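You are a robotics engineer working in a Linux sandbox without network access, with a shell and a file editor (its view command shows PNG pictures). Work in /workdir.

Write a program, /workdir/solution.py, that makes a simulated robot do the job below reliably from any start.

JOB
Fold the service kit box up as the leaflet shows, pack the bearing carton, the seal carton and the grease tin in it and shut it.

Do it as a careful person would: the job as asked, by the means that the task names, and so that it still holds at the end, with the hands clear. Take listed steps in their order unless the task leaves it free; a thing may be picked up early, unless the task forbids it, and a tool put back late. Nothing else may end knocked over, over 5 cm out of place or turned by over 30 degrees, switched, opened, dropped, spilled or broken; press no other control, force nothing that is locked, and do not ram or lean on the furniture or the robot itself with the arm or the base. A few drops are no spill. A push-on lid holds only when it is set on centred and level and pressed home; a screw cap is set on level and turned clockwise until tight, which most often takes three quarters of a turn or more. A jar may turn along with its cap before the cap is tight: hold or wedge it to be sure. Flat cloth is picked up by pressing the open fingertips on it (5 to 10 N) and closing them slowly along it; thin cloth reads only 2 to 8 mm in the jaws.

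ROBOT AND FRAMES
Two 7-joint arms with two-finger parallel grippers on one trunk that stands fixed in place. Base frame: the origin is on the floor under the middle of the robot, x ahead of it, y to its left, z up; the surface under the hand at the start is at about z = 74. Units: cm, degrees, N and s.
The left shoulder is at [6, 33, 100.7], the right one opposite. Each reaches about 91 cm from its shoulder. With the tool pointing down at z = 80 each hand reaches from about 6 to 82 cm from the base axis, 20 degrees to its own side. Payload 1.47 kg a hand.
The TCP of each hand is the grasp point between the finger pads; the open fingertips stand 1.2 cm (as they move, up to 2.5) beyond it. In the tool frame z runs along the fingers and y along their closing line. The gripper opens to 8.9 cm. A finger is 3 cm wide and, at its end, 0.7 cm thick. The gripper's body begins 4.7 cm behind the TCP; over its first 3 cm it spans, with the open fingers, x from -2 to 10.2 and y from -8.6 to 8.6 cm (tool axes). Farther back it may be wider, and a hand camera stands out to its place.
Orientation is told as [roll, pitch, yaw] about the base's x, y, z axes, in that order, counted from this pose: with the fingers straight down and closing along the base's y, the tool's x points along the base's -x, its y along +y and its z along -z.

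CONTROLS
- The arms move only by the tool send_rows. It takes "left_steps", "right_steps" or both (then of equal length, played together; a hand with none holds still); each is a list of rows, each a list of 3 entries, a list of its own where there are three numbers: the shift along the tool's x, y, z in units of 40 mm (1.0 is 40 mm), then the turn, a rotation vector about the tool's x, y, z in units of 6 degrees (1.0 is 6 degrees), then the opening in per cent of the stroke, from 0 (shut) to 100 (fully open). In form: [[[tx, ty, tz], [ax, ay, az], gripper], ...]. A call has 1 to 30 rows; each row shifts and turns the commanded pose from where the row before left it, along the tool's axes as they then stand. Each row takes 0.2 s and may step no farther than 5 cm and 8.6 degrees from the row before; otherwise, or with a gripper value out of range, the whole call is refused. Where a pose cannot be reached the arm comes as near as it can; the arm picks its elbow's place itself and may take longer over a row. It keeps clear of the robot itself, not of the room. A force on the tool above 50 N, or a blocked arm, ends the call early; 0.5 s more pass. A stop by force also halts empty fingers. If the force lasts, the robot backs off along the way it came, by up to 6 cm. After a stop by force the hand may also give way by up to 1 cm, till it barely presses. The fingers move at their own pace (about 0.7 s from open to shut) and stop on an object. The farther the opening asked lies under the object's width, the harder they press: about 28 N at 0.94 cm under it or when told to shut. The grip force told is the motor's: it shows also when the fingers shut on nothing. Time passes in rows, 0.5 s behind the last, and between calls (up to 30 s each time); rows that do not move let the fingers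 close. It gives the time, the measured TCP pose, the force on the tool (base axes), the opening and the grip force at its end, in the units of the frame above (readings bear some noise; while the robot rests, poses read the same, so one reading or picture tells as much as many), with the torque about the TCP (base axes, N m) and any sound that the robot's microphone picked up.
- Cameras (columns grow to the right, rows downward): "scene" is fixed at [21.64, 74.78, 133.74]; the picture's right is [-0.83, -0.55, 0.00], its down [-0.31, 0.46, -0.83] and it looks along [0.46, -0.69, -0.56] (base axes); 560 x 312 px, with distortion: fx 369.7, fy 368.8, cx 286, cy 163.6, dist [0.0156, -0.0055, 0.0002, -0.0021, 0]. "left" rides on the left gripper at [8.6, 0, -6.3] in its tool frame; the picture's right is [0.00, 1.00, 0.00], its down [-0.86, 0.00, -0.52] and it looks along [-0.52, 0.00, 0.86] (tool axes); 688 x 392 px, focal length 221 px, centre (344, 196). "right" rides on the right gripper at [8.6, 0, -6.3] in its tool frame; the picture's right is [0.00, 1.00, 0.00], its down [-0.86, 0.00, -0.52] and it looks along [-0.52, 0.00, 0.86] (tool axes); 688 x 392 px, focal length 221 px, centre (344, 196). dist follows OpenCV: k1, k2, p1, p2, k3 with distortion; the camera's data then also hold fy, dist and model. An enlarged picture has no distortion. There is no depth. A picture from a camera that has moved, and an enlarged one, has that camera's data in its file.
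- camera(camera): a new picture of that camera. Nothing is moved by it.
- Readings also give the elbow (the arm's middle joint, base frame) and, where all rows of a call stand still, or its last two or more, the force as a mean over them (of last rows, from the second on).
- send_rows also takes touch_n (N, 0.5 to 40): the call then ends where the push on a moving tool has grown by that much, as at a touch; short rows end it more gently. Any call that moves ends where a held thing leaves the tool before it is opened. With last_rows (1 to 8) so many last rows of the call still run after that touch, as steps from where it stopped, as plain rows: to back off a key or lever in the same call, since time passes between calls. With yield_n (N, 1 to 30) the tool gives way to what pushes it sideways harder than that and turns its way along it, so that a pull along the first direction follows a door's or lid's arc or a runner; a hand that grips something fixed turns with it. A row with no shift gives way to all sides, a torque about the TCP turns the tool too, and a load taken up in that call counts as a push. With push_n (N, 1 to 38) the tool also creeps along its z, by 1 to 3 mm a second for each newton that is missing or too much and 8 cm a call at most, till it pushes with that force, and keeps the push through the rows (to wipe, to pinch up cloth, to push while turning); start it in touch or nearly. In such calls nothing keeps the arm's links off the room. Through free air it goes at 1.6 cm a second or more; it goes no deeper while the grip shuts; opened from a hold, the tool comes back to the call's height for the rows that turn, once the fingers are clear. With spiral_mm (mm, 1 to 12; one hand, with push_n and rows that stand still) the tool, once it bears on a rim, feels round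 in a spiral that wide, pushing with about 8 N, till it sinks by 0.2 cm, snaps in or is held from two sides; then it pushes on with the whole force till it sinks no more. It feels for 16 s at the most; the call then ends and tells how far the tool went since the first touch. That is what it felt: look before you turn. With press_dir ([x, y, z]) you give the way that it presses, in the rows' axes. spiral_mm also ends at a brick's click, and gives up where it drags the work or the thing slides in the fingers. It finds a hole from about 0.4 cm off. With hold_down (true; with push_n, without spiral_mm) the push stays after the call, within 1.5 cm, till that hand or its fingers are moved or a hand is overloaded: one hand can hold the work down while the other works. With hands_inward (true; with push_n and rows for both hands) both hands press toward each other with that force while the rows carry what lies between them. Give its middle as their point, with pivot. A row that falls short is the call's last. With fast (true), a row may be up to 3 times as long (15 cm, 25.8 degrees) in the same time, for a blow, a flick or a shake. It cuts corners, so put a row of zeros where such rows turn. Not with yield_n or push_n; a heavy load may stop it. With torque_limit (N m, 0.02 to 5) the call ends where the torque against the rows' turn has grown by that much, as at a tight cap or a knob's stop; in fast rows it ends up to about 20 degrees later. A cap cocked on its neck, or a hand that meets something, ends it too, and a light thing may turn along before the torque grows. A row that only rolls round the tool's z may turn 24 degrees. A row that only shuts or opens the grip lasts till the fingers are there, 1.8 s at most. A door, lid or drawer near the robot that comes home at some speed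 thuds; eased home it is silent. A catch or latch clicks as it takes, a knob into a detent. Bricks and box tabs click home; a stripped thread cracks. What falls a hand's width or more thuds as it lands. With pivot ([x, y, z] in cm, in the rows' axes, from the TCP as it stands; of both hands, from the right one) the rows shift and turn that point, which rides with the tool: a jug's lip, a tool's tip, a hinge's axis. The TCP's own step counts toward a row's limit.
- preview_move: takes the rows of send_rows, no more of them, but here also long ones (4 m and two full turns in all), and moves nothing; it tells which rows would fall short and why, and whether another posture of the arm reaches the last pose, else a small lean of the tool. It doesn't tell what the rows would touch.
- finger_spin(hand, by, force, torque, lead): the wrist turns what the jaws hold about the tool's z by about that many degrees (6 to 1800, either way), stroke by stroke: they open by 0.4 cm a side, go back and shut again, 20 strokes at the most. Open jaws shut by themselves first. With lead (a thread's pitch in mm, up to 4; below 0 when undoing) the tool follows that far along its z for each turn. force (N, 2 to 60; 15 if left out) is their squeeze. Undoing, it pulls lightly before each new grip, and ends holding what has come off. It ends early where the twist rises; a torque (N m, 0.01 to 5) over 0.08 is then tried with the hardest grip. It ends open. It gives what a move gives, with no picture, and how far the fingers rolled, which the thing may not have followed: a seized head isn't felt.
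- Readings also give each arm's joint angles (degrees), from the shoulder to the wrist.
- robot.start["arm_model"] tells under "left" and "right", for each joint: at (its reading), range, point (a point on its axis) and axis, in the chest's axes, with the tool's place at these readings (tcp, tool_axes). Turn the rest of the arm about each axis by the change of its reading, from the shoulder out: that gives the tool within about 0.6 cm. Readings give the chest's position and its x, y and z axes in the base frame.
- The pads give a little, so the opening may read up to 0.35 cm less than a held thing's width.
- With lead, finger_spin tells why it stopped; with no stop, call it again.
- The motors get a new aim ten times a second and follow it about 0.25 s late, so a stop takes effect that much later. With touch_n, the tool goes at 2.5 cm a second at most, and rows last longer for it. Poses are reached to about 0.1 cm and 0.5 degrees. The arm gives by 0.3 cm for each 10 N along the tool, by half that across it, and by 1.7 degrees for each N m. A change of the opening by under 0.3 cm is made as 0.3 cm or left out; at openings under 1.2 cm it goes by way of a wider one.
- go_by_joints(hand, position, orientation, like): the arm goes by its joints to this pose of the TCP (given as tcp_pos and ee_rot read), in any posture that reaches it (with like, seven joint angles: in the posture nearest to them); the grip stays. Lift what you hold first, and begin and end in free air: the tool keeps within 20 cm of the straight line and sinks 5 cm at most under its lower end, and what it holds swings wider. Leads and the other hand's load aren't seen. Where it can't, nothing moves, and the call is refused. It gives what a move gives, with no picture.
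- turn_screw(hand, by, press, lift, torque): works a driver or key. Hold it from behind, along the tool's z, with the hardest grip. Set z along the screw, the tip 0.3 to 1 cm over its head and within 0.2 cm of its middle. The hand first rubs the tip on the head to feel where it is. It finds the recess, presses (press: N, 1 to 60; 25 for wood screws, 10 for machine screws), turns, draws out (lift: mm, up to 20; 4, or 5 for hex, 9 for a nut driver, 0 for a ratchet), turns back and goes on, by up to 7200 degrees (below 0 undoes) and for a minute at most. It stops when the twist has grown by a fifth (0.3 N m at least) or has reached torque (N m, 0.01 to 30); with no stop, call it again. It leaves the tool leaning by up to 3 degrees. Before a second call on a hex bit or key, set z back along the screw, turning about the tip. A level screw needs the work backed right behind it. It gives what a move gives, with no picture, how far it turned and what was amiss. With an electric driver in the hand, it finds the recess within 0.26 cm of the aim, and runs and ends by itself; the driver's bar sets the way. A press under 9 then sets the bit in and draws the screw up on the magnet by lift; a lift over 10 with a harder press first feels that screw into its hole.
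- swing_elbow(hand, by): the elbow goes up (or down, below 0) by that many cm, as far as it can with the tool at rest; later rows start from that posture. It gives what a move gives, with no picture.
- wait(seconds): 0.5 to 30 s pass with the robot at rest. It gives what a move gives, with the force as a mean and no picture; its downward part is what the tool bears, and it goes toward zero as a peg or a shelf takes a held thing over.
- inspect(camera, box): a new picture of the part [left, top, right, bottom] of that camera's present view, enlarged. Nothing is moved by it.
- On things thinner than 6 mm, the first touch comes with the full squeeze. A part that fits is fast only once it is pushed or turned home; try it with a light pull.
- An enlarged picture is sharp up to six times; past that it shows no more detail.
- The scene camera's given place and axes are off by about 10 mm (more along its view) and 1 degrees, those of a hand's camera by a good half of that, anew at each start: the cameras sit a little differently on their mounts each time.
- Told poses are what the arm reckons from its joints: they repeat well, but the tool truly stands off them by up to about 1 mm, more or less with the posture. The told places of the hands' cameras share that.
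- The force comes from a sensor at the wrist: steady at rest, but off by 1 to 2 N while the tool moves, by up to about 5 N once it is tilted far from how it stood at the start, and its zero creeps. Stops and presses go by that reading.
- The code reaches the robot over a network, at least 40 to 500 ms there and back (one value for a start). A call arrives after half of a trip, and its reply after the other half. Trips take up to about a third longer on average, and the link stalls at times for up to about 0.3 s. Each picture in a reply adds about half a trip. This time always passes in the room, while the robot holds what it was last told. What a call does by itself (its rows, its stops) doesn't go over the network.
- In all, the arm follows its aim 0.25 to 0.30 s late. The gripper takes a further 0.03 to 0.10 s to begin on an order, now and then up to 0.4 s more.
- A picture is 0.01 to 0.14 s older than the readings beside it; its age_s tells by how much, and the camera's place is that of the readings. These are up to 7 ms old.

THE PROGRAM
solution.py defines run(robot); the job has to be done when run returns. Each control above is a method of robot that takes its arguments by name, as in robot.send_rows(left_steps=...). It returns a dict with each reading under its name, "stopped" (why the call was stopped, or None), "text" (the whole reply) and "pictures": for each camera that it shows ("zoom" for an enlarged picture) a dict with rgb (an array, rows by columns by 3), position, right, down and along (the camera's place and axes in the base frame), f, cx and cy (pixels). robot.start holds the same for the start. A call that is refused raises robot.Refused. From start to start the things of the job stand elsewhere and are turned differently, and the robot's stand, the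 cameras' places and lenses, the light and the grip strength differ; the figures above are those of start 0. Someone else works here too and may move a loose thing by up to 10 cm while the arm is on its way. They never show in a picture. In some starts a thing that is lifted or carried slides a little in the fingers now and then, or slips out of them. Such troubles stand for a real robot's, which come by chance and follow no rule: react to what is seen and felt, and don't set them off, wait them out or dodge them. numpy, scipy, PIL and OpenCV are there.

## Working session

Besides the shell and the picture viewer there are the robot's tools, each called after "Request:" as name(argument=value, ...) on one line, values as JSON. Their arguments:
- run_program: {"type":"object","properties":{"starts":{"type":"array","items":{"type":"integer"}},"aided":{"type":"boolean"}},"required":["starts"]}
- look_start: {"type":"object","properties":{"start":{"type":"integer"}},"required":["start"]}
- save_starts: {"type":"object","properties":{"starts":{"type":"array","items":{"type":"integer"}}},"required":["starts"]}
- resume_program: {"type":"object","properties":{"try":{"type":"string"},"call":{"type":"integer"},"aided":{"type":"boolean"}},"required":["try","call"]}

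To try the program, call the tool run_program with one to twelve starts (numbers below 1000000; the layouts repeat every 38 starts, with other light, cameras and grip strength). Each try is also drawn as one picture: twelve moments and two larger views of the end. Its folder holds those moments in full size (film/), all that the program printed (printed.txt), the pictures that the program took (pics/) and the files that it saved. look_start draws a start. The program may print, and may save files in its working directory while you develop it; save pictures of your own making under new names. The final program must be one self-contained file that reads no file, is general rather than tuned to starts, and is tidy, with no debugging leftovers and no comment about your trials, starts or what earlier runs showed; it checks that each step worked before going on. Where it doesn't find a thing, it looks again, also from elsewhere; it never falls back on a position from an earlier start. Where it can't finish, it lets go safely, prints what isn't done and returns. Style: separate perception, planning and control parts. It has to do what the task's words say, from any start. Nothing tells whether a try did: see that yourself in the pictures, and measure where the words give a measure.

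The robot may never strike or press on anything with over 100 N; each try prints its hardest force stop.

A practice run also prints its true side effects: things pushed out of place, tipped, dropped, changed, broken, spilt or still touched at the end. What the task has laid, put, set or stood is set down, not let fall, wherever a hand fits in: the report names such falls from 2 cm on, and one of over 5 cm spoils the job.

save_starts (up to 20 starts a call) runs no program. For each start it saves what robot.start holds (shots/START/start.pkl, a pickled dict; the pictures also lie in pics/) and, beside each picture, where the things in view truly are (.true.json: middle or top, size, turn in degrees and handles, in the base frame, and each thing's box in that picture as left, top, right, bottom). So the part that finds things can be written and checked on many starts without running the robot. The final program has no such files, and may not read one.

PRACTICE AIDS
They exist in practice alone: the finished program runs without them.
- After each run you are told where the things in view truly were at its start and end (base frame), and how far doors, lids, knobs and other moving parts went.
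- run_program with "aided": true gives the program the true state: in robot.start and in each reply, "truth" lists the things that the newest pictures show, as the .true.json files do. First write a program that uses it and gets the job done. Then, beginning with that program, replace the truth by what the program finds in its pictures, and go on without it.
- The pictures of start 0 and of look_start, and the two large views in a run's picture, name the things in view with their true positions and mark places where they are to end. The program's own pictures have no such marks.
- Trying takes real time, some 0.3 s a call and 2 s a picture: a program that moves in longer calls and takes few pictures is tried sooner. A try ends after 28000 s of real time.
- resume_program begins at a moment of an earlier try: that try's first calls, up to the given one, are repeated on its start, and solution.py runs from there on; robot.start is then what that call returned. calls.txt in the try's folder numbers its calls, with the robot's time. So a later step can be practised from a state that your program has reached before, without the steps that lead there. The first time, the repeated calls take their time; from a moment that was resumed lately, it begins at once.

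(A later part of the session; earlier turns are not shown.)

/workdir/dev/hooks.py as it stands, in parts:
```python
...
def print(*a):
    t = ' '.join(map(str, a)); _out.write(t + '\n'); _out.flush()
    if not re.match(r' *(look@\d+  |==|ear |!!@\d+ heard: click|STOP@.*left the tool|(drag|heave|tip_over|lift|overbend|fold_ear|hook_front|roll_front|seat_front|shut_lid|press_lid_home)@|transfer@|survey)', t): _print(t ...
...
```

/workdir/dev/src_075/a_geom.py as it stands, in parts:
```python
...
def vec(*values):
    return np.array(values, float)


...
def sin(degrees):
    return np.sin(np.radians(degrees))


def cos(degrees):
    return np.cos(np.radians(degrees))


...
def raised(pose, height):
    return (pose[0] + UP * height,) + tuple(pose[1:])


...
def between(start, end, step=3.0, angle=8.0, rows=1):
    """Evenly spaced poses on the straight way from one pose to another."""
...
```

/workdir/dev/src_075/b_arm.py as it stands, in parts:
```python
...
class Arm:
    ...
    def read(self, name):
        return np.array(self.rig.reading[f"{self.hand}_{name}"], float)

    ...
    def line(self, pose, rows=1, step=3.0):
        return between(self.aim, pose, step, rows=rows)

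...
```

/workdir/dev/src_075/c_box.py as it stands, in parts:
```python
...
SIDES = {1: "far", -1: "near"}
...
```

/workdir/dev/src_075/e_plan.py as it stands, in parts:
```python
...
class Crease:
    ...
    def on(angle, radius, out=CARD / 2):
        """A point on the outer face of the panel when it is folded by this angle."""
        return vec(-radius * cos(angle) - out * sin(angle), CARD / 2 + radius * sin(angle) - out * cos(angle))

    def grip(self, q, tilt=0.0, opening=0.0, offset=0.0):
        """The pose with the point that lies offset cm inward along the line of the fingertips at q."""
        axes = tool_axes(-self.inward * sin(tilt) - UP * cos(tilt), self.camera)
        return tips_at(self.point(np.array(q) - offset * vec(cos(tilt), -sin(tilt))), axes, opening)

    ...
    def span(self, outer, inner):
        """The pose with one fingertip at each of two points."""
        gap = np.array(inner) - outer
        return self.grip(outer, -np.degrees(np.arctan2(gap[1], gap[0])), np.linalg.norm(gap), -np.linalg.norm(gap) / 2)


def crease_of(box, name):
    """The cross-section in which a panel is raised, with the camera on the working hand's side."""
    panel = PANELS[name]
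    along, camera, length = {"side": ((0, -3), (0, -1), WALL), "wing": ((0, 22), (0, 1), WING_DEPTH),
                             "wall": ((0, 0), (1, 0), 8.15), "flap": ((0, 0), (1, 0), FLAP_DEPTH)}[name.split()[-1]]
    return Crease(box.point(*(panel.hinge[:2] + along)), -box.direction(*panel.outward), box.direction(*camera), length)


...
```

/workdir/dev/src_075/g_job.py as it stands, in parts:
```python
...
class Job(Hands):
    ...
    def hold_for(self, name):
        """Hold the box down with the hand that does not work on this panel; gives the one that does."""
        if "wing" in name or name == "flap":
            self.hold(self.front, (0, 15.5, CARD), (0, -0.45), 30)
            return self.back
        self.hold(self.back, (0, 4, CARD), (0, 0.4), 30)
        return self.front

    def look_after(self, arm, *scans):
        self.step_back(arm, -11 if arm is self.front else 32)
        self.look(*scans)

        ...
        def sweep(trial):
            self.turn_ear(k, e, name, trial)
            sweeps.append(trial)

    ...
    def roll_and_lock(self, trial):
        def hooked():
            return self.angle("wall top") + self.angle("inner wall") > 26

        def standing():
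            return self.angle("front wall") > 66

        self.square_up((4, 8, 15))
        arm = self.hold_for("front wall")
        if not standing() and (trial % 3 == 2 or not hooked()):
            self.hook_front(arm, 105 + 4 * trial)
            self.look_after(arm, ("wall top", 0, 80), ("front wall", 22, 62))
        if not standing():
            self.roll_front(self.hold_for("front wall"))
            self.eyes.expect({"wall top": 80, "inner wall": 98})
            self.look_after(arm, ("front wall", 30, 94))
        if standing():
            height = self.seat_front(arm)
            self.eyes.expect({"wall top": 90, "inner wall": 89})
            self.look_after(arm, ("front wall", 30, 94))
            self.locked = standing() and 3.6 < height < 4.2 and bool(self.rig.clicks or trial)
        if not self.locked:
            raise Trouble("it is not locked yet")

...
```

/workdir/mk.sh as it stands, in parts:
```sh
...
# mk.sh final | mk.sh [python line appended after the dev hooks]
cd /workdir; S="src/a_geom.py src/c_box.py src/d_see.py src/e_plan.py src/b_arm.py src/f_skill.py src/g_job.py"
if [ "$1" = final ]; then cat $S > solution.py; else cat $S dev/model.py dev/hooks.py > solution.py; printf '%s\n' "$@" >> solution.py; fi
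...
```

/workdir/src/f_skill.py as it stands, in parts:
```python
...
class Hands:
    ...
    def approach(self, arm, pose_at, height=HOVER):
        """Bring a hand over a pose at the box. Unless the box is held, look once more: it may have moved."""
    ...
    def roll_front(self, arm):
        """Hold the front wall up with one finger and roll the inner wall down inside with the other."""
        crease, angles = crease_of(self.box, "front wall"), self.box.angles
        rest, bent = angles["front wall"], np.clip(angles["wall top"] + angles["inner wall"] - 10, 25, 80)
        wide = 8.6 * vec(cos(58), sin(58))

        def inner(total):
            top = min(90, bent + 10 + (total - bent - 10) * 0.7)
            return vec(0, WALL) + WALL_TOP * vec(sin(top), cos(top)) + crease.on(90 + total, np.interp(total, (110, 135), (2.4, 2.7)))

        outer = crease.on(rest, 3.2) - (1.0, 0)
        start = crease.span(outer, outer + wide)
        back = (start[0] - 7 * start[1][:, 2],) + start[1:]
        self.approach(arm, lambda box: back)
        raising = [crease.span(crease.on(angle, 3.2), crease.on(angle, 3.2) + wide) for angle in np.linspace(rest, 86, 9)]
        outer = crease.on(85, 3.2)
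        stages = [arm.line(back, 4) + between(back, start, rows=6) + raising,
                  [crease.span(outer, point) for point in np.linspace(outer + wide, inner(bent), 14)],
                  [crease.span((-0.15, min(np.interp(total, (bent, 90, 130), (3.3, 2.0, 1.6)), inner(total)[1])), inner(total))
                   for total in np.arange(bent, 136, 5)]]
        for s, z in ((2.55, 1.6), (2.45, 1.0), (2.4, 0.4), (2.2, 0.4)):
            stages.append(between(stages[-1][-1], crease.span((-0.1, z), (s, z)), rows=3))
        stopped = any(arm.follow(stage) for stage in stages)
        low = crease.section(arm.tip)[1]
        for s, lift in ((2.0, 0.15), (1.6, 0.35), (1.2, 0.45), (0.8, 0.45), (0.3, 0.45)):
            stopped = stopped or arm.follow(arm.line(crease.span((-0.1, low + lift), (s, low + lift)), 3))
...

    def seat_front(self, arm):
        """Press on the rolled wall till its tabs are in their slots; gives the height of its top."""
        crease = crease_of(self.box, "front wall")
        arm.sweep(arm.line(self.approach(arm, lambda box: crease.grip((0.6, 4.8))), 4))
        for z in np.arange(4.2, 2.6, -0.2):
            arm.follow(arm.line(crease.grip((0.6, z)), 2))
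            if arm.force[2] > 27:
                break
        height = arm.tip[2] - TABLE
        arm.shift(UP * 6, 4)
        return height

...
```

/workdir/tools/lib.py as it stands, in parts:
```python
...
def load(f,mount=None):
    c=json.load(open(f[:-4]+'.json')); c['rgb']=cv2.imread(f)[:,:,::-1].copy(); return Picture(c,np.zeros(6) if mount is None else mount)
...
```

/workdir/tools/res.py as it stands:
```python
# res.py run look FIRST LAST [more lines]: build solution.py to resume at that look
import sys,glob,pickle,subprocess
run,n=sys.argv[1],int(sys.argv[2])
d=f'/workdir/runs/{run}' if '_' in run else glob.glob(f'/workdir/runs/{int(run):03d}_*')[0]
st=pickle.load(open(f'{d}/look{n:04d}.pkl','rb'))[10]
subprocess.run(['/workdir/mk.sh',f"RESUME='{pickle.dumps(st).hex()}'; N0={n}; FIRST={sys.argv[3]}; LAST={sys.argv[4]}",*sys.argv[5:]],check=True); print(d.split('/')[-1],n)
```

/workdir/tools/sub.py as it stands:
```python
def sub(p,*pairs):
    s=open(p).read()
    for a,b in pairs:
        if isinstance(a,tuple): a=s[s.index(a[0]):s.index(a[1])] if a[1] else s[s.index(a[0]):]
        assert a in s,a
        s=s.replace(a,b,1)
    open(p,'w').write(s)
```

```bash
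cd /workdir; cat dev/hooks.py; sed -n 1,12p runs/075_start84/log.txt; for s in 84 86 87 88 89 90 92 93 94 95 96 113; do echo "== $s"; grep -n "click" runs/075_start$s/log.txt | cut -c1-150 | head -5; grep "roll_front\|seat_front" runs/075_start$s/dev.txt | cut -c1-20,60-; done
```

```text
# ---------------------------------------------------------------- dev only
import time as _time, pickle as _pickle, copy as _copy, zlib as _zlib
_T = {}
_print = print; _out = open('dev.txt', 'w')
def print(*a):
    t = ' '.join(map(str, a)); _out.write(t + '\n'); _out.flush()
    if not re.match(r' *(look@\d+  |==|ear |!!@\d+ heard: click|STOP@.*left the tool|(drag|heave|tip_over|lift|overbend|fold_ear|hook_front|roll_front|seat_front|shut_lid|press_lid_home)@|transfer@|survey)', t): _print(t[:150])
_AB = {'far side':'fS','near side':'nS','far front ear':'fFE','near front ear':'nFE','far back ear':'fBE','near back ear':'nBE','front wall':'FW','wall top':'WT','inner wall':'IW','back wall':'BW','lid':'LID','far wing':'fW','near wing':'nW','flap':'FL'}
_J = []
def _note(reply):
    for t in reply.get('truth') or []:
        _T[t['name'].replace('service kit box', '').strip()] = t
def _tname(n, ls):
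    far, near = ('right', 'left') if ls > 0 else ('left', 'right')
    return n.replace('far', far).replace('near', near).replace('wing', 'lid wing').replace('flap', 'lid flap')
def _tplace(ls):
    if '' not in _T: return None
    A = [(0, 0)]; B = [_T['']['centre'][:2]]
    for n, p in {'back wall': (0, 8.15), 'front wall': (0, -8.15), 'left side': (-9.15, 0), 'right side': (9.15, 0)}.items():
        if n in _T and np.linalg.norm(np.array(_T[n]['pivot'][:2]) - B[0]) - np.hypot(*p) < 0.15: A.append(p); B.append(_T[n]['pivot'][:2])
    A = np.array(A, float); B = np.array(B, float); A0 = A - A.mean(0); B0 = B - B.mean(0)
    a = np.degrees(np.arctan2((A0[:, 0] * B0[:, 1] - A0[:, 1] * B0[:, 0]).sum(), (A0 * B0).sum())) if len(A) > 2 else _T['']['yaw']
    c = B.mean(0) - turn(UP, a)[:2, :2] @ A.mean(0)
    return vec(c[0], c[1], wrap(a, 180))
def _true(n):
    t = _T.get(_tname(n, _J[0].box.lid_side)); return t['now'] if t else float('nan')
def _state(names=None):
    return ' '.join(f"{_AB[n]}={_true(n):.0f}" for n in (names or _AB) if names or abs(_true(n)) > 2) if _T else ''
class _Spy:
    def __init__(s, robot): s._r = robot; s.start = robot.start; s.Refused = robot.Refused; s.n = N0; s.m = 0; s.log = open('log.txt', 'w'); _note(robot.start)
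    def __getattr__(s, c):
        def call(**k):
            try: r = getattr(s._r, c)(**k)
            except s._r.Refused as e:
                print('   REFUSED', c, k.get('hand'), str(e)[:150]); raise
            s.n += 1; _note(r); s.m += c == 'camera'
            if c != 'camera':
                hs = [h for h in HANDS if h + '_steps' in k or k.get('hand') == h]
                s.log.write(f"{s.n} t={r.get('t')} {c} {[(h, len(k.get(h + '_steps', ()))) for h in hs]} {[(a, b) for a, b in k.items() if a in ('touch_n', 'push_n', 'seconds')]} {(r.get('stopped') or '')[:70]}\n"
                            + ''.join(f"      {h[0]} p={r.get(h + '_tcp_pos')} r={r.get(h + '_ee_rot')} F={r.get(h + '_contact_force')} w={r.get(h + '_width')} j={np.round(r.get(h + '_joint angles', ())).astype(int).tolist()}\n" for h in HANDS)
                            + (f"      {_tplace(_J[0].box.lid_side).round(2)} {_state()}\n" if _T and _J and _J[0].box else '')); s.log.flush()
            if r.get('stopped') and 'touch_n' not in k: print(f'   STOP@{s.n}', r['stopped'][:110])
            for l in r['text'].split('\n'):
                if re.search('short by|heard:', l): print(f'   !!@{s.n}', l[:130])
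            return r
        return call
def _wrap(cls, name, after):
    plain = getattr(cls, name)
    def f(self, *a, **k):
        out = plain(self, *a, **k); after(self, out, *a, **k); return out
    setattr(cls, name, f)
def _dump():
    j = _J[0]; b = j.box
    return dict(place=b.place, ls=b.lid_side, angles=b.angles, mounts=j.eyes.mounts, things={n: (t.foot, t.yaw) for n, t in j.eyes.things.items()}, clear=_zlib.compress(np.packbits(j.eyes.clear).tobytes()), edge=j.eyes.edge, fixed=j.eyes.fixed,
                arms={a.hand: (a.aim, a.opening, a.way_out, a.duty) for a in j.arms}, job={k: v for k, v in vars(j).items() if isinstance(v, (int, float, bool, np.floating))})
def _looked(eyes, ok, scans=(), shapes=({},)):
    b = eyes.box; tp = _tplace(b.lid_side); big = []
    for n, ab in _AB.items():
        t = _true(n); e = b.angles[n]
        if n in [s[0] for s in scans] + list(shapes[0]) or (abs(e - t) > 4 and 'ear' not in n): big.append(f"{ab}={e:.0f}" + (f"/{t:.0f}" if _T else ''))
    err = b.place - tp if tp is not None else b.place
    if not ok or big or np.abs(err[:2]).max() > 0.15 and _T:
        print(f"  look@{eyes.robot.n}", '' if ok else 'BAD', eyes.agreement, err.round(2), *big)
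    _pickle.dump((b.place, b.lid_side, b.angles, eyes.mounts, {n: (t.foot, t.yaw) for n, t in eyes.things.items()}, tp, {n: _true(n) for n in _AB}, scans, len(eyes.pictures), eyes.robot.m, _dump()), open(f'look{eyes.robot.n:04d}.pkl', 'wb'))
_wrap(Eyes, 'follow_box', _looked)
_wrap(Eyes, 'measure_ear', lambda e, o, n: print(f"  ear {_AB[n]}={e.box.angles[n]:.0f}/{_true(n):.0f}"))
def _surveyed(j, o):
    tp = _tplace(j.box.lid_side)
    print('survey', j.box.place.round(1), j.box.lid_side, None if tp is None else (j.box.place - tp).round(2), 'edge', j.eyes.edge, 'goal', j.bench.work_place(j.box.lid_side), *[m.round(2) for m in j.eyes.mounts.values()],
          *[(n[0], (t.foot[:2] - (_T[n]['centre'][:2] if n in _T else 0)).round(1)) for n, t in j.eyes.things.items()])
    _pickle.dump((j.eyes.clear, j.eyes.edge), open('table.pkl', 'wb'))
_wrap(Hands, 'survey', _surveyed)
for _n in ('drag', 'heave', 'tip_over', 'lift', 'overbend', 'fold_ear', 'hook_front', 'roll_front', 'seat_front', 'transfer', 'shut_lid', 'press_lid_home'):
    def _said(j, out, *a, _n=_n, **k):
        args = [(_AB.get(x, x) if isinstance(x, str) else x.name[0] if isinstance(x, Kind) else round(float(x))) for x in a if isinstance(x, (str, int, float, Kind))]
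        print(f"{_n}@{j.eyes.robot.n}", *args, '' if out is None else out if isinstance(out, (bool, np.bool_)) else round(out, 2), '|', _state([x for x in a if isinstance(x, str)]) if _n != 'transfer' else '', j.box.place.round(1) if _n == 'drag' else '')
    _wrap(Hands, _n, _said)
_run = run
def run(robot):
    _init = Job.__init__; _steps = Job.steps
    def init(j, r):
        _init(j, r); _J[:] = [j]
        if RESUME:
            d = _pickle.loads(bytes.fromhex(RESUME)); ls = d['ls']
            j.eyes.box = Box(d['place'], ls, d['angles'])
            for h in HANDS: j.eyes.mounts[h][:] = d['mounts'][h]
            j.eyes.things = {k.name: Thing(k, *d['things'][k.name]) for k in KINDS if k.name in d['things']}
            j.eyes.clear = np.unpackbits(np.frombuffer(_zlib.decompress(d['clear']), np.uint8)).reshape(Ground.SHAPE) > 0; j.eyes.edge = d['edge']; j.eyes.fixed = d.get('fixed', set())
            j.bench = Bench(j.eyes.clear, j.eyes.edge); j.back, j.front = j.arms[::ls]
            for a in j.arms: a.aim, a.opening, a.way_out, a.duty = d['arms'][a.hand]
            vars(j).update(d['job'])
            SETUP(j)
    def steps(j):
        def timed(name, f):
            def g():
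                print(f'== {name} @{j.eyes.robot.n} t={j.rig.reading.get("t")}'); f()
            return name, g
        return [timed(*s) for s in _steps(j)[FIRST:LAST]]
    Job.__init__ = init; Job.steps = steps
    if RESUME:
        robot.start.update({k: v for k, v in MODEL.items() if k not in robot.start})
        if not all(h in robot.start.get('pictures', {}) for h in HANDS):
            robot.start['pictures'] = {h: dict(position=(0, 0, 0), right=(1, 0, 0), down=(0, 1, 0), along=(0, 0, 1), f=221, cx=344, cy=196, rgb=np.zeros((392, 688, 3))) for h in HANDS}
    _run(_Spy(robot)); print('end', _state(), 'cpu', round(_time.process_time()))
RESUME = None; N0 = 0; FIRST = 0; LAST = 99; SETUP = lambda j: None
1 t=4.5 go_by_joints [('right', 0)] [] 
      l p=[42.03, 19.36, 104.89] r=[0.0, 0.0, 0.0] F=[-0.1, -0.2, -0.2] w=8.88 j=[39, -19, -15, 122, -5, 76, -155]
      r p=[60.03, -12.81, 102.02] r=[0.0, 0.0, 179.9] F=[0.2, 0.5, -0.3] w=8.88 j=[21, 20, 0, 82, 0, 78, 20]
      [66.58 -0.2   6.98] 
2 t=8.7 go_by_joints [('left', 0)] [] 
      l p=[58.26, 24.96, 101.99] r=[0.2, -0.1, 179.8] F=[0.0, -0.3, 0.1] w=8.88 j=[13, 10, -4, 96, 1, 74, 8]
      r p=[60.0, -12.77, 102.02] r=[0.0, 0.0, -180.0] F=[0.5, 0.3, 0.0] w=8.88 j=[21, 20, -1, 82, 0, 78, 20]
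      [66.58 -0.2   6.98] 
5 t=12.8 go_by_joints [('right', 0)] [] 
      l p=[58.23, 24.93, 101.98] r=[0.2, -0.1, 179.7] F=[-0.1, -0.3, 0.2] w=8.88 j=[13, 10, -4, 96, 1, 74, 8]
      r p=[59.99, -12.76, 91.98] r=[0.0, 0.2, 89.9] F=[0.1, 0.2, 0.0] w=8.88 j=[21, 23, -1, 95, 0, 62, 110]
      [66.58 -0.2   6.98] 
== 84
roll_front@324  | fSW=89 WT=80 IW=99 
seat_front@337 4.06 82 FW=89 WT=91 IW=88 
seat_front@513 4.01 82 FW=89 WT=94 IW=85 BW=20 fW=100 nW=101 FL=45 
== 86
roll_front@341  | fSW=89 WT=79 IW=100 
seat_front@354 4.0 |0 FW=89 WT=94 IW=85 
seat_front@530 3.95 80 FW=89 WT=92 IW=87 BW=18 fW=100 nW=101 FL=42 
== 87
roll_front@323  | fSW=89 WT=78 IW=101 
seat_front@336 4.03 82 FW=89 WT=90 IW=89 
seat_front@512 3.96 82 FW=89 WT=93 IW=86 BW=19 fW=99 nW=101 FL=45 
== 88
roll_front@291  | fSW=89 WT=78 IW=101 
seat_front@304 3.92 82 FW=89 WT=94 IW=85 
seat_front@480 3.96 82 FW=89 WT=92 IW=87 BW=18 fW=100 nW=102 FL=44 
== 89
roll_front@332  | fSW=51 WT=49 IW=60 
roll_front@367  | fSW=52 WT=50 IW=62 
roll_front@409  | fSW=52 WT=48 IW=64 
roll_front@444  | fSW=90 WT=71 IW=107 
seat_front@457 4.23 82 FW=89 WT=73 IW=105 
seat_front@488 4.12 82 FW=90 WT=72 IW=106 
== 90
roll_front@323  | fSW=89 WT=79 IW=100 
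seat_front@336 4.0 |2 FW=89 WT=94 IW=85 
seat_front@514 4.0 |1 FW=89 WT=93 IW=86 BW=18 fW=102 nW=102 FL=44 
== 92
roll_front@380  | fSW=89 WT=79 IW=100 
seat_front@393 4.01 82 FW=89 WT=91 IW=88 
seat_front@569 4.01 82 FW=89 WT=91 IW=88 BW=18 fW=100 nW=101 FL=44 
== 93
roll_front@346  | fSW=89 WT=78 IW=101 
seat_front@359 4.06 81 FW=89 WT=93 IW=86 
seat_front@535 4.02 81 FW=89 WT=93 IW=86 BW=19 fW=99 nW=100 FL=46 
== 94
roll_front@365  | fSW=89 WT=79 IW=100 
seat_front@378 3.94 83 FW=89 WT=94 IW=85 
seat_front@554 4.09 83 FW=89 WT=92 IW=87 BW=20 fW=100 nW=101 FL=46 
== 95
roll_front@351  | fSW=89 WT=79 IW=100 
seat_front@364 3.38 84 FW=89 WT=87 IW=92 
seat_front@395 4.01 84 FW=89 WT=94 IW=85 
seat_front@571 4.02 84 FW=89 WT=92 IW=87 BW=20 fW=100 nW=101 FL=46 
== 96
roll_front@329  | fSW=89 WT=79 IW=100 
seat_front@342 4.07 84 FW=89 WT=90 IW=88 
seat_front@580 4.0 |4 FW=89 WT=94 IW=85 BW=19 fW=100 nW=102 FL=46 
== 113
roll_front@304  | fSW=90 WT=70 IW=106 
seat_front@317 4.02 83 FW=51 WT=51 IW=62 
roll_front@352  | fSW=52 WT=49 IW=64 
roll_front@393  | fSW=52 WT=50 IW=65 
roll_front@428  | fSW=52 WT=51 IW=65 
roll_front@462  | fSW=52 WT=50 IW=65 
roll_front@506  | fSW=52 WT=46 IW=63 
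```

```bash
cd /workdir; for s in 84 86 87 88 89 90 92 93 94 95 96 113; do echo "== $s"; grep "heard\|roll_front\|seat_front" runs/075_start$s/dev.txt | cut -c1-90 | head -9; done; cat runs/075_start113/dev.txt | sed -n 30,45p | cut -c1-170; python3 - <<'E'
import json,glob
f=glob.glob('/workdir/shots/0/pics/*scene*.true.json')[0]
d=json.load(open(f))
for t in (d if isinstance(d,list) else d.get('things',d)):
    if any(k in t['name'] for k in ('slot','tab','inner','top')): print(t)
E
```

```text
== 84
roll_front@324  | fS=90 nS=90 fFE=90 nFE=90 fBE=85 nBE=82 FW=89 WT=80 IW=99 
   !!@329 heard: click, click
seat_front@337 4.06 | fS=90 nS=90 fFE=90 nFE=90 fBE=85 nBE=82 FW=89 WT=91 IW=88 
seat_front@513 4.01 | fS=90 nS=90 fFE=90 nFE=90 fBE=84 nBE=82 FW=89 WT=94 IW=85 BW=20 fW=1
== 86
roll_front@341  | fS=90 nS=90 fFE=90 nFE=90 fBE=81 nBE=80 FW=89 WT=79 IW=100 
   !!@347 heard: click, click
seat_front@354 4.0 | fS=90 nS=90 fFE=90 nFE=90 fBE=81 nBE=80 FW=89 WT=94 IW=85 
seat_front@530 3.95 | fS=89 nS=90 fFE=90 nFE=90 fBE=81 nBE=80 FW=89 WT=92 IW=87 BW=18 fW=1
== 87
roll_front@323  | fS=90 nS=90 fFE=90 nFE=90 fBE=84 nBE=82 FW=89 WT=78 IW=101 
   !!@329 heard: click, click
seat_front@336 4.03 | fS=90 nS=90 fFE=90 nFE=90 fBE=84 nBE=82 FW=89 WT=90 IW=89 
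seat_front@512 3.96 | fS=90 nS=90 fFE=90 nFE=90 fBE=84 nBE=82 FW=89 WT=93 IW=86 BW=19 fW=9
== 88
roll_front@291  | fS=90 nS=90 fFE=90 nFE=90 fBE=83 nBE=82 FW=89 WT=78 IW=101 
   !!@298 heard: click, click
seat_front@304 3.92 | fS=90 nS=90 fFE=90 nFE=90 fBE=83 nBE=82 FW=89 WT=94 IW=85 
seat_front@480 3.96 | fS=89 nS=90 fFE=90 nFE=90 fBE=82 nBE=82 FW=89 WT=92 IW=87 BW=18 fW=1
== 89
roll_front@332  | fS=92 nS=92 fFE=88 nFE=88 fBE=83 nBE=82 FW=51 WT=49 IW=60 
roll_front@367  | fS=92 nS=92 fFE=88 nFE=88 fBE=83 nBE=82 FW=52 WT=50 IW=62 
roll_front@409  | fS=92 nS=92 fFE=88 nFE=88 fBE=83 nBE=82 FW=52 WT=48 IW=64 
roll_front@444  | fS=92 nS=92 fFE=90 nFE=90 fBE=83 nBE=82 FW=90 WT=71 IW=107 
seat_front@457 4.23 | fS=92 nS=92 fFE=90 nFE=90 fBE=83 nBE=82 FW=89 WT=73 IW=105 
seat_front@488 4.12 | fS=92 nS=92 fFE=90 nFE=90 fBE=83 nBE=82 FW=90 WT=72 IW=106 
== 90
roll_front@323  | fS=90 nS=90 fFE=90 nFE=90 fBE=83 nBE=82 FW=89 WT=79 IW=100 
   !!@329 heard: click, click
seat_front@336 4.0 | fS=90 nS=90 fFE=90 nFE=90 fBE=83 nBE=82 FW=89 WT=94 IW=85 
seat_front@514 4.0 | fS=90 nS=90 fFE=90 nFE=90 fBE=83 nBE=81 FW=89 WT=93 IW=86 BW=18 fW=10
== 92
roll_front@380  | fS=90 nS=90 fFE=90 nFE=90 fBE=82 nBE=82 FW=89 WT=79 IW=100 
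   !!@386 heard: click, click
seat_front@393 4.01 | fS=90 nS=90 fFE=90 nFE=90 fBE=82 nBE=82 FW=89 WT=91 IW=88 
seat_front@569 4.01 | fS=89 nS=90 fFE=90 nFE=90 fBE=82 nBE=82 FW=89 WT=91 IW=88 BW=18 fW=1
== 93
roll_front@346  | fS=90 nS=90 fFE=90 nFE=90 fBE=85 nBE=81 FW=89 WT=78 IW=101 
   !!@351 heard: click, click
seat_front@359 4.06 | fS=90 nS=90 fFE=90 nFE=90 fBE=85 nBE=81 FW=89 WT=93 IW=86 
seat_front@535 4.02 | fS=90 nS=90 fFE=90 nFE=90 fBE=84 nBE=81 FW=89 WT=93 IW=86 BW=19 fW=9
== 94
roll_front@365  | fS=90 nS=90 fFE=90 nFE=90 fBE=82 nBE=83 FW=89 WT=79 IW=100 
   !!@370 heard: click, click
seat_front@378 3.94 | fS=90 nS=90 fFE=90 nFE=90 fBE=82 nBE=83 FW=89 WT=94 IW=85 
seat_front@554 4.09 | fS=89 nS=90 fFE=90 nFE=90 fBE=82 nBE=83 FW=89 WT=92 IW=87 BW=20 fW=1
== 95
roll_front@351  | fS=90 nS=90 fFE=90 nFE=90 fBE=82 nBE=84 FW=89 WT=79 IW=100 
   !!@357 heard: click, click
seat_front@364 3.38 | fS=90 nS=90 fFE=90 nFE=90 fBE=82 nBE=84 FW=89 WT=87 IW=92 
seat_front@395 4.01 | fS=90 nS=90 fFE=90 nFE=90 fBE=82 nBE=84 FW=89 WT=94 IW=85 
seat_front@571 4.02 | fS=89 nS=90 fFE=90 nFE=90 fBE=82 nBE=84 FW=89 WT=92 IW=87 BW=20 fW=1
== 96
roll_front@329  | fS=90 nS=90 fFE=90 nFE=90 fBE=83 nBE=84 FW=89 WT=79 IW=100 
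   !!@334 heard: click, click
seat_front@342 4.07 | fS=90 nS=90 fFE=90 nFE=90 fBE=83 nBE=84 FW=89 WT=90 IW=88 
seat_front@580 4.0 | fS=90 nS=90 fFE=90 nFE=90 fBE=83 nBE=84 FW=89 WT=94 IW=85 BW=19 fW=10
== 113
roll_front@304  | fS=92 nS=92 fFE=90 nFE=90 fBE=83 nBE=83 FW=90 WT=70 IW=106 
seat_front@317 4.02 | fS=92 nS=92 fFE=88 nFE=88 fBE=83 nBE=83 FW=51 WT=51 IW=62 
roll_front@352  | fS=92 nS=92 fFE=88 nFE=88 fBE=83 nBE=83 FW=52 WT=49 IW=64 
roll_front@393  | fS=92 nS=92 fFE=88 nFE=88 fBE=83 nBE=83 FW=52 WT=50 IW=65 
roll_front@428  | fS=92 nS=92 fFE=88 nFE=88 fBE=83 nBE=83 FW=52 WT=51 IW=65 
roll_front@462  | fS=92 nS=92 fFE=88 nFE=88 fBE=83 nBE=83 FW=52 WT=50 IW=65 
roll_front@506  | fS=92 nS=92 fFE=88 nFE=88 fBE=83 nBE=83 FW=52 WT=46 IW=63 
  look@235  (251, 37) [-0.12 -0.09  0.17] nS=90/91
  ear nBE=92/83
== roll the front wall over and lock it @235 t=446.1
tip_over@260 FW 48  | FW=21 
  look@268  (396, 11) [-0.05 -0.02  0.06] FW=22/21
lift@281 FW 3  | FW=42 
  look@283  (132, 9) [-0.11 -0.02 -0.31] FW=40/42
hook_front@286 105  | fS=90 nS=90 fFE=84 nFE=84 fBE=83 nBE=83 FW=35 WT=37 
  look@288  (95, 20) [-0.17  0.09 -0.17] FW=36/35 WT=34/37
roll_front@304  | fS=92 nS=92 fFE=90 nFE=90 fBE=83 nBE=83 FW=90 WT=70 IW=106 
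  look@306  (111, 10) [-0.07  0.14 -0.62] FW=91/89 WT=80/70 IW=98/106
seat_front@317 4.02 | fS=92 nS=92 fFE=88 nFE=88 fBE=83 nBE=83 FW=51 WT=51 IW=62 
  look@319  (126, 13) [-0.05  0.01 -0.3 ] FW=47/51 WT=90/51 IW=89/62
locking the front wall: it is not locked yet
  look@327  (396, 7) [ 0.06 -0.03 -0.45] FW=54/51 WT=48/51 IW=60/62
  look@331  (278, 5) [-0.02 -0.03 -0.28] WT=46/51
{'name': 'service kit box inner wall', 'centre': [58.6, -14.9, 74.1], 'handles': [[58.3, -16.0, 74.1]], 'moves': 'turns', 'axis': [-0.96, 0.28, 0.0], 'pivot': [59.1, -13.1, 74.1], 'now': 0.0, 'shut_open': [90.0, 0.0], 'box': [327, 139, 375, 164]}
{'name': 'service kit box wall top', 'centre': [59.2, -12.8, 74.1], 'moves': 'turns', 'axis': [-0.96, 0.28, 0.0], 'pivot': [59.3, -12.5, 74.1], 'now': 0.0, 'shut_open': [90.0, 0.0], 'box': [323, 139, 367, 164]}
```

```bash
cd /workdir; for f in runs/0[5-7]*/dev.txt; do grep -H "^hook_front\|^roll_front\|^seat_front" $f | grep -v "BW=" | grep "S=9[1-9]" | sed 's/runs.//; s/.dev.txt//; s/fBE=.. nBE=..//' ; done | cut -c1-110 | head -70
```

```text
062_start15:hook_front@291 105  | fS=91 nS=91 fFE=90 nFE=90  FW=38 WT=35 
062_start15:roll_front@308  | fS=91 nS=91 fFE=90 nFE=90  FW=89 WT=77 IW=101 
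062_start15:seat_front@320 4.04 | fS=91 nS=91 fFE=90 nFE=90  FW=89 WT=92 IW=87 
062_start26:hook_front@323 105  | fS=91 nS=91 fFE=90 nFE=89  FW=39 WT=42 
063_start61:hook_front@428 105  | fS=91 nS=91 fFE=88 nFE=86  FW=35 WT=36 
067_start35:hook_front@315 105  | fS=91 nS=91 fFE=87 nFE=86  FW=35 WT=38 
067_start35:roll_front@333  | fS=91 nS=91 fFE=90 nFE=90  FW=89 WT=79 IW=100 
067_start35:seat_front@346 4.1 | fS=91 nS=91 fFE=90 nFE=90  FW=89 WT=94 IW=85 
075_start113:roll_front@304  | fS=92 nS=92 fFE=90 nFE=90  FW=90 WT=70 IW=106 
075_start113:seat_front@317 4.02 | fS=92 nS=92 fFE=88 nFE=88  FW=51 WT=51 IW=62 
075_start113:roll_front@352  | fS=92 nS=92 fFE=88 nFE=88  FW=52 WT=49 IW=64 
075_start113:hook_front@375 113  | fS=92 nS=92 fFE=88 nFE=88  FW=52 WT=49 IW=64 
075_start113:roll_front@393  | fS=92 nS=92 fFE=88 nFE=88  FW=52 WT=50 IW=65 
075_start113:roll_front@428  | fS=92 nS=92 fFE=88 nFE=88  FW=52 WT=51 IW=65 
075_start113:roll_front@462  | fS=92 nS=92 fFE=88 nFE=88  FW=52 WT=50 IW=65 
075_start113:hook_front@485 125  | fS=92 nS=92 fFE=88 nFE=88  FW=47 WT=50 IW=65 
075_start113:roll_front@506  | fS=92 nS=92 fFE=88 nFE=88  FW=52 WT=46 IW=63 
075_start89:roll_front@332  | fS=92 nS=92 fFE=88 nFE=88  FW=51 WT=49 IW=60 
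075_start89:roll_front@367  | fS=92 nS=92 fFE=88 nFE=88  FW=52 WT=50 IW=62 
075_start89:hook_front@390 113  | fS=92 nS=92 fFE=88 nFE=88  FW=51 WT=50 IW=62 
075_start89:roll_front@409  | fS=92 nS=92 fFE=88 nFE=88  FW=52 WT=48 IW=64 
075_start89:roll_front@444  | fS=92 nS=92 fFE=90 nFE=90  FW=90 WT=71 IW=107 
075_start89:seat_front@457 4.23 | fS=92 nS=92 fFE=90 nFE=90  FW=89 WT=73 IW=105 
075_start89:seat_front@488 4.12 | fS=92 nS=92 fFE=90 nFE=90  FW=90 WT=72 IW=106 
```

```bash
cd /workdir; cat src/d_see.py | sed -n 1,260p
```

```text
# ======================================================================
# Perception
# ======================================================================

def sample(image, pixels):
    """Read an image at pixel places; outside it reads zero."""
    pixels = np.clip(pixels - 0.5, -9, 9999).astype(np.float32)
    grid = pixels if pixels.ndim == 3 else pixels[None]
    return cv2.remap(image.astype(np.float32), grid[..., 0], grid[..., 1], cv2.INTER_LINEAR).reshape(pixels.shape[:-1])


def balanced(rgb, table=(73, 96, 130)):
    """A picture with most of its colour cast taken out, going by the blue of the table."""
    r, g, b = cv2.split(rgb)
    blue = (b > 1.3 * r + 10) & (b > 1.1 * g)
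    gain = (table / np.median(rgb[blue] + 0.5, axis=0)) ** 0.6 if blue.mean() > 0.05 else np.ones(3)
    return rgb * np.float32(gain / gain.mean())


class Picture:
    """A hand camera's picture with its colour classes. The mount is that camera's correction."""

    def __init__(self, data, mount):
        self.mount = mount
        self.told = np.array(data["position"], float), np.column_stack([data[k] for k in ("right", "down", "along")])
        self.focal, self.centre = data["f"], vec(data["cx"], data["cy"])
        self.rgb = balanced(np.asarray(data["rgb"], np.float32))
        r, g, b = cv2.split(cv2.GaussianBlur(self.rgb, (0, 0), 0.6))
        self.table = (b > 1.2 * r + 4) & (b > 1.08 * g)
        self.card = (r > 30) & (b < 0.72 * r) & (b > 0.33 * g) & (g > 0.6 * r) & (g < 0.95 * r)
        self.blueness = b - 0.5 * r

    def camera(self):
        position, axes = self.told
        return position + axes @ self.mount[:3], axes @ spun(np.radians(self.mount[3:]))

    def project(self, points):
        position, axes = self.camera()
        local = (points - position) @ axes
        return self.centre + self.focal * local[..., :2] / np.maximum(local[..., 2:], 0.05)

    def on_plane(self, pixels, z):
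        position, axes = self.camera()
        rays = (pixels - self.centre) / self.focal @ axes[:, :2].T + axes[:, 2]
        return position + rays * (z - position[2]) / np.minimum(rays[..., 2:], -1e-3)

    def ignore_floor(self, edge):
        """The floor before the table's edge has much the colour of card."""
        self.card &= self.on_plane(np.indices(self.card.shape[::-1]).T + 0.5, TABLE)[..., 0] > edge - 0.5

    def blobs(self, kind):
        """The pixels of each patch of this kind's colour: under more or less glare, with its label, with its dark sides."""
        white = self.rgb.min(2)
        shades = [kind.colour(*cv2.split(self.rgb - glare * white[..., None])) for glare in (0, 0.4, 0.7)]
        patches = [(shade, np.uint8(shade), 5) for shade in shades]
        if not kind.round:
            label = cv2.dilate(np.uint8(white > np.maximum(0.72 * self.rgb.max(2), 50)), np.ones((3, 3))) > self.table
            patches += [(shades[1], cv2.morphologyEx(np.uint8(shades[0] | more), cv2.MORPH_OPEN, np.ones((size, size))), 1)
                        for more, size in ((label, 3), (~(self.table | self.card), 4))]
        for coloured, mask, gap in patches:
            count, labels = cv2.connectedComponents(cv2.dilate(mask, np.ones((gap, gap))))
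            for label in np.nonzero(np.bincount(labels[coloured & (mask > 0)], minlength=count) > 25)[0]:
                yield np.argwhere((labels == label) & (mask > 0))[:, ::-1] + 0.5

    def draw(self, solids):
        """The mask of some convex solids, each given by its corners."""
        mask = np.zeros(self.card.shape, np.uint8)
        for corners in solids:
            hull = cv2.convexHull(np.rint(8 * np.clip(self.project(corners) - 0.5, -3e4, 3e4)).astype(np.int32))
            cv2.fillConvexPoly(mask, hull, 1, shift=3)
        return mask


class Outline:
    """The box's outline as a picture should show it, matched with the edges between card and table."""

    def __init__(self, box, picture, reach):
        self.picture = picture
        names, points, pixels, normals = self.expected(box)
        steps = np.arange(-reach - 4, reach + 4.1, 0.5)
        line = pixels[:, None] + normals[:, None] * steps[:, None]
        blue, table, card = (sample(image, line) for image in (picture.blueness, picture.table, picture.card))
        inside, outside, middle = blue[:, 4:-12], blue[:, 12:-4], slice(8, -8)
        fitting = (table[:, 13:-3] > 0.9) & (card[:, :-16] + card[:, 4:-12] > 0.9) & (inside < 0.4 * outside)
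        rise = (blue[:, 9:-7] - blue[:, 7:-9]) * fitting / (1 + (steps[middle] / reach) ** 2)
        best, rows = rise.argmax(1), np.arange(len(rise))
        around = (rows[:, None], best[:, None] + np.arange(4, 13))
        level = (blue[around] - blue[around][:, :1]) / np.maximum(blue[around][:, -1:] - blue[around][:, :1], 1)
        offset = steps[middle][best] + 1.9 - 0.5 * np.clip(level, 0, 1).sum(1)
        found = rise[rows, best] > 3
        centre = len(steps) // 2
        wrong = ~found & ((table[:, centre - 6] > 0.9) | (card[:, centre + 6] > 0.9))
        self.found, self.wrong = int(found.sum()), int(wrong.sum())
        self.names, self.points, self.normals = names[found], points[found], normals[found]
        self.edges = (pixels * normals).sum(1)[found] + offset[found]

    def expected(self, box):
        """Points on the box's outline: their panels, flat places, pixels and outward directions."""
        picture, frames, corners = self.picture, box.frames(), box.corners()
        eye, axes = picture.camera()
        parts = []
        for name, (flat, normals) in RIMS.items():
            matrix, shift = frames[name]
            view = (eye - shift) @ matrix - flat - UP * CARD / 2
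            flat = flat + UP * CARD * ((view[:, 2] > 0) != ((view * normals).sum(1) > 0))[:, None]
            world = flat @ matrix.T + shift
            pixels = picture.project(world)
            across = (picture.project(world + 0.05 * np.cross(UP, normals) @ matrix.T) - pixels)[:, ::-1] * (1, -1)
            across /= np.linalg.norm(across, axis=1, keepdims=True) + 1e-9
            inner = picture.project(world + (corners[name].mean(0) - world) * 0.05)
            across *= np.sign(((pixels - inner) * across).sum(1, keepdims=True))
            ahead = ((world - eye) @ axes[:, 2] > 3) & (np.abs(pixels - picture.centre) < picture.centre - 6).all(1)
            parts.append((np.full(len(flat), name)[ahead], flat[ahead], pixels[ahead], across[ahead]))
        names, points, pixels, normals = map(np.concatenate, zip(*parts))
        names, points, pixels, normals = (np.concatenate([a, b]) for a, b in zip(
            (names, points, pixels, normals), (["base"], [vec(0, 0, 0)], [vec(-99, -99)], [vec(1, 0)])))
        mask = picture.draw(corners.values())
        free = sample(mask, pixels + 2 * normals) + sample(mask, pixels + 5 * normals) < 0.5
        return names[free], points[free], pixels[free], normals[free]

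    def misses(self, frames):
        """How many pixels each matched point lies off its edge."""
        world = np.zeros_like(self.points)
        for name in set(self.names):
            own = self.names == name
            world[own] = self.points[own] @ frames[name][0].T + frames[name][1]
        return (self.picture.project(world) * self.normals).sum(1) - self.edges


def fit_box(box, pictures, doubts, mounts=(), reaches=(12, 8, 5, 3, 2)):
    """Fit the box's place, the creases named in doubts (degrees) and the given camera mounts.

    Gives the box, the number of outline points that agree with it and the number that do not."""
    names = list(doubts)
    prior = np.concatenate([box.place, [box.angles[name] for name in names], np.zeros(6 * len(mounts))])
    spread = np.concatenate([(2, 2, 5), list(doubts.values()), np.full(6 * len(mounts), 0.6)])
    values = np.concatenate([prior[:3 + len(names)], *mounts])

    def apply(values):
        for mount, part in zip(mounts, values[3 + len(names):].reshape(-1, 6)):
            mount[:] = part
        return box.at(values[:3]).folded(dict(zip(names, values[3:])))

    def misses(values):
        frames = apply(values).frames()
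        return np.concatenate([outline.misses(frames) for outline in outlines])

    for reach in reaches:
        outlines = [Outline(apply(values), picture, reach) for picture in pictures]
        error = misses(values)
        slopes = np.array([(misses(values + 1e-3 * one) - error) / 1e-3 for one in np.eye(len(values))]).T
        change = np.zeros(len(values))
        for width in np.geomspace(reach, 0.25 * reach, 6):
            weighted = slopes.T / (1 + ((error + slopes @ change) / width) ** 2) ** 2
            change = np.linalg.solve(weighted @ slopes + np.diag(spread ** -2.0),
                                     (prior - values) / spread ** 2 - weighted @ error)
        values = values + change
    close = int((np.abs(misses(values)) < 1.2).sum())
    return apply(values), close, sum(outline.found + outline.wrong for outline in outlines) - close


class Ground:
    """A map of the table's plane: what the pictures show at each cell."""

    CELL = 0.5
    CORNER = vec(0, -70)
    SHAPE = 200, 280

    def __init__(self, pictures):
        cells = np.dstack([self.CORNER + self.CELL * np.indices(self.SHAPE).transpose(1, 2, 0), np.full(self.SHAPE, TABLE)])
        self.table, self.card = (sum(sample(getattr(picture, kind), picture.project(cells)) for picture in pictures)
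                                 for kind in ("table", "card"))
        self.seen = cv2.morphologyEx(np.uint8(self.table > 0.5), cv2.MORPH_OPEN, np.ones((3, 3)))
        votes = self.table[:, 30:-30].mean(1)
        rise = votes[33:123] - votes[27:117]
        row = 30 + np.argmax(rise >= 0.6 * rise.max())
        self.first_row = row + np.argmax(votes[row:] >= 0.5 * votes[row + 6])
        self.edge = self.CORNER[0] + self.CELL * self.first_row

    def places(self, box, yaws):
        """Rough places at which the box's flat shape best matches the card on the map."""
        evidence = (self.card - self.table) / np.maximum(self.card + self.table, 1)
        evidence = cv2.copyMakeBorder(evidence.astype(np.float32), *[70] * 4, cv2.BORDER_CONSTANT)
        matches = []
        for yaw in yaws:
            shape = np.zeros((141, 141), np.uint8)
            for corners in box.at((0, 0, yaw)).corners().values():
                cv2.fillConvexPoly(shape, cv2.convexHull(np.rint(corners[:, 1::-1] / self.CELL + 70).astype(np.int32)), 1)
            scores = cv2.matchTemplate(evidence, 2.0 * np.float32(shape) - cv2.dilate(shape, np.ones((9, 9))), cv2.TM_CCORR)
            _, score, _, cell = cv2.minMaxLoc(scores)
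            matches.append((score, *(self.CORNER + self.CELL * vec(*cell[::-1])), yaw))
        return max(matches)[1:]

    def clear(self, box, things):
        """The cells known to be table top: seen as such, or under the blank or a thing."""
        covered = np.zeros_like(self.seen)
        for corners in [*box.corners().values(), *(thing.corners() for thing in things)]:
            cv2.fillConvexPoly(covered, cv2.convexHull(self.cells(corners)[:, ::-1].astype(np.int32)), 1)
        known = cv2.morphologyEx(self.seen | cv2.dilate(covered, np.ones((5, 5))), cv2.MORPH_CLOSE, np.ones((7, 7)))
        known[:self.first_row] = 0
        return known > 0

    @classmethod
    def cells(cls, points):
        return np.clip(np.rint((points[..., :2] - cls.CORNER) / cls.CELL), 0, np.array(cls.SHAPE) - 1).astype(int)


Kind = namedtuple("Kind", "name width height round colour")
KINDS = (
    Kind("bearing carton", 5.0, 1.7, False, lambda r, g, b: (r > 1.75 * g) & (r > 1.6 * b) & (g < 1.5 * b + 8) & (r > 30)),
    Kind("seal carton", 4.4, 1.6, False, lambda r, g, b: (g > 1.25 * r + 2) & (g > 1.05 * b) & (g > 18)),
    Kind("grease tin", 4.5, 1.7, True, lambda r, g, b: (b < 0.45 * g) & (g - b > 0.7 * (r - b)) & (r > 80)),
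)


class Thing:
    """One of the things to be packed, with the middle of its underside at foot. On its edge, its top faces along yaw."""

    def __init__(self, kind, foot, yaw, on_edge=False):
        self.kind, self.foot, self.yaw, self.on_edge = kind, np.array(foot, float), yaw, on_edge

    def corners(self, top_only=False):
        kind = self.kind
        angles = self.yaw + (np.arange(0, 360, 10) if kind.round else np.arange(45, 360, 90))
        outline = np.c_[cos(angles), sin(angles)] * kind.width / (2 if kind.round else np.sqrt(2))
        return self.foot + prism(outline, kind.height - 0.1 if top_only else 0, kind.height)


def find_thing(kind, pictures):
    """The thing of this kind that the pictures show most clearly, or None."""
    angles = np.arange(0, 360, 10)
    ways = np.array([cos(angles), sin(angles)])
    best, best_doubt = None, np.inf
    for picture in pictures:
        for pixels in picture.blobs(kind):
            extent = (pixels @ ways).max(0) + 0.4
            guess = picture.on_plane((pixels.min(0) + pixels.max(0)) / 2, TABLE + kind.height)
            scale = np.linalg.norm(guess - picture.camera()[0]) / picture.focal
            if not (5 < guess[0] < 100 and abs(guess[1]) < 70 and 2.5 < scale * np.ptp(pixels, axis=0).max() < 14):
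                continue

            def misses(values, top_only):
                shown = picture.project(Thing(kind, values[:3], values[3]).corners(top_only))
                return np.append((shown @ ways).max(0) - extent, (values[2] - TABLE) / 0.15)

            guesses = [(0, True)] if kind.round else product((0, 30, 60), (True, False))
            fit = min((least_squares(misses, [*guess[:2], TABLE, yaw], args=(top_only,), max_nfev=25)
                       for yaw, top_only in guesses), key=lambda f: f.cost)
            miss = np.sqrt(np.mean(fit.fun ** 2))
            if miss < 0.8 + 0.06 / scale and (miss + 1) * scale < best_doubt:
                best, best_doubt = Thing(kind, fit.x[:3], fit.x[3]), (miss + 1) * scale
    return best


def find_on_edge(kind, picture, box, near):
    """A thing that has tumbled off a wall near a point and stands on its edge, facing away from that wall."""
    def from_walls(point):
        return abs(outside(box.local(point), WALLS))
```

```bash
cd /workdir; cat tools/sub.py; python3 - <<'E'
exec(open('/workdir/tools/sub.py').read())
sub('src/f_skill.py',
('''        wide = 8.6 * vec(cos(58), sin(58))

        def inner(total):''','''
        def wide(tilt):
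            return 8.6 * vec(cos(tilt), sin(tilt))

        def inner(total):'''),
('''        start = crease.span(outer, outer + wide)
''','''        start = crease.span(outer, outer + wide(58))
'''),
('''        raising = [crease.span(crease.on(angle, 3.2), crease.on(angle, 3.2) + wide) for angle in np.linspace(rest, 86, 9)]
        outer = crease.on(85, 3.2)
''','''        raising = [crease.span(crease.on(angle, 3.2), crease.on(angle, 3.2) + wide(tilt))
                   for angle, tilt in np.linspace((rest, 58), (89, 68), 9)]
        outer = crease.on(89, 3.2)
'''),
('np.linspace(outer + wide, inner(bent), 14)','np.linspace(outer + wide(68), inner(bent), 14)'),
('''    def seat_front(self, arm):''','''    def spread(self, arm, name):
        """Ease a side outward from inside: one that leans in keeps the rolled wall from sinking."""
        crease = crease_of(self.box, name)
        start, end = crease.grip((1.8, 3.0)), crease.grip((0.25, 3.0))
        self.approach(arm, lambda box: start)
        arm.sweep(arm.line(start, 4) + between(start, end, rows=4) + [end] + between(end, start, rows=4) + [raised(start, 4)])

    def seat_front(self, arm):'''))
sub('src/g_job.py',
('''        arm = self.hold_for("front wall")
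        if not standing() and (trial''','''        arm = self.hold_for("front wall")
        for side in SIDES.values() if trial else ():
            self.spread(arm, f"{side} side")
        if not standing() and (trial'''),
('bool(self.rig.clicks or trial)','(self.rig.clicks > 0 or trial > 2)'))
E
sed -i "s/'hook_front', 'roll_front'/'hook_front', 'spread', 'roll_front'/" dev/hooks.py
cat > dev/roll.py <<'E'
def _roll(j):
    j.roll_and_lock(TRIAL)
    print("locked", j.locked)
E
ls runs/075_start113/look02[89]* runs/075_start113/look03[0-4]*; ls runs/075_start89/look03[0-4]* runs/075_start89/look04[5-8]*; sed -n 38,46p runs/075_start89/dev.txt | cut -c1-120
python3 tools/res.py 075_start113 288 9 9 "$(cat dev/roll.py)" "SETUP=_roll; TRIAL=0"
```

```text
def sub(p,*pairs):
    s=open(p).read()
    for a,b in pairs:
        if isinstance(a,tuple): a=s[s.index(a[0]):s.index(a[1])] if a[1] else s[s.index(a[0]):]
        assert a in s,a
        s=s.replace(a,b,1)
    open(p,'w').write(s)
runs/075_start113/look0283.pkl
runs/075_start113/look0288.pkl
runs/075_start113/look0306.pkl
runs/075_start113/look0319.pkl
runs/075_start113/look0327.pkl
runs/075_start113/look0331.pkl
runs/075_start113/look0336.pkl
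runs/075_start89/look0303.pkl
runs/075_start89/look0309.pkl
runs/075_start89/look0314.pkl
runs/075_start89/look0334.pkl
runs/075_start89/look0342.pkl
runs/075_start89/look0346.pkl
runs/075_start89/look0459.pkl
runs/075_start89/look0467.pkl
runs/075_start89/look0471.pkl
runs/075_start89/look0476.pkl
lift@307 FW 3  | FW=42 
  look@309  (141, 12) [ 0.11 -0.02  0.02] FW=43/42
hook_front@312 105  | fS=89 nS=89 fFE=85 nFE=84 fBE=83 nBE=82 FW=38 WT=37 
  look@314  (118, 4) [ 0.09 -0.04  0.06] FW=35/38 WT=41/37
   STOP@321 stopped in row 3 (left hand): the held thing left the tool; the commanded pose is now the measured one
   STOP@326 stopped in row 3 (left hand): the held thing left the tool; the commanded pose is now the measured one
roll_front@332  | fS=92 nS=92 fFE=88 nFE=88 fBE=83 nBE=82 FW=51 WT=49 IW=60 
  look@334  (124, 12) [0.04 0.03 0.04] FW=52/51 WT=80/49 IW=98/60
locking the front wall: it is not locked yet
075_start113 288
```

```bash
cd /workdir; python3 - <<'E'
exec(open('/workdir/tools/sub.py').read())
sub('src/g_job.py',
('''        for side in SIDES.values() if trial else ():
            self.spread(arm, f"{side} side")
''','''        if trial and not self.rig.clicks:
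            for side in SIDES.values():
                self.spread(arm, f"{side} side")
            self.look_after(arm, ("front wall", 30, 94))
'''))
E
python3 tools/res.py 075_start113 288 9 9 "$(cat dev/roll.py)" "SETUP=_roll; TRIAL=0"
```

```text
075_start113 288
```

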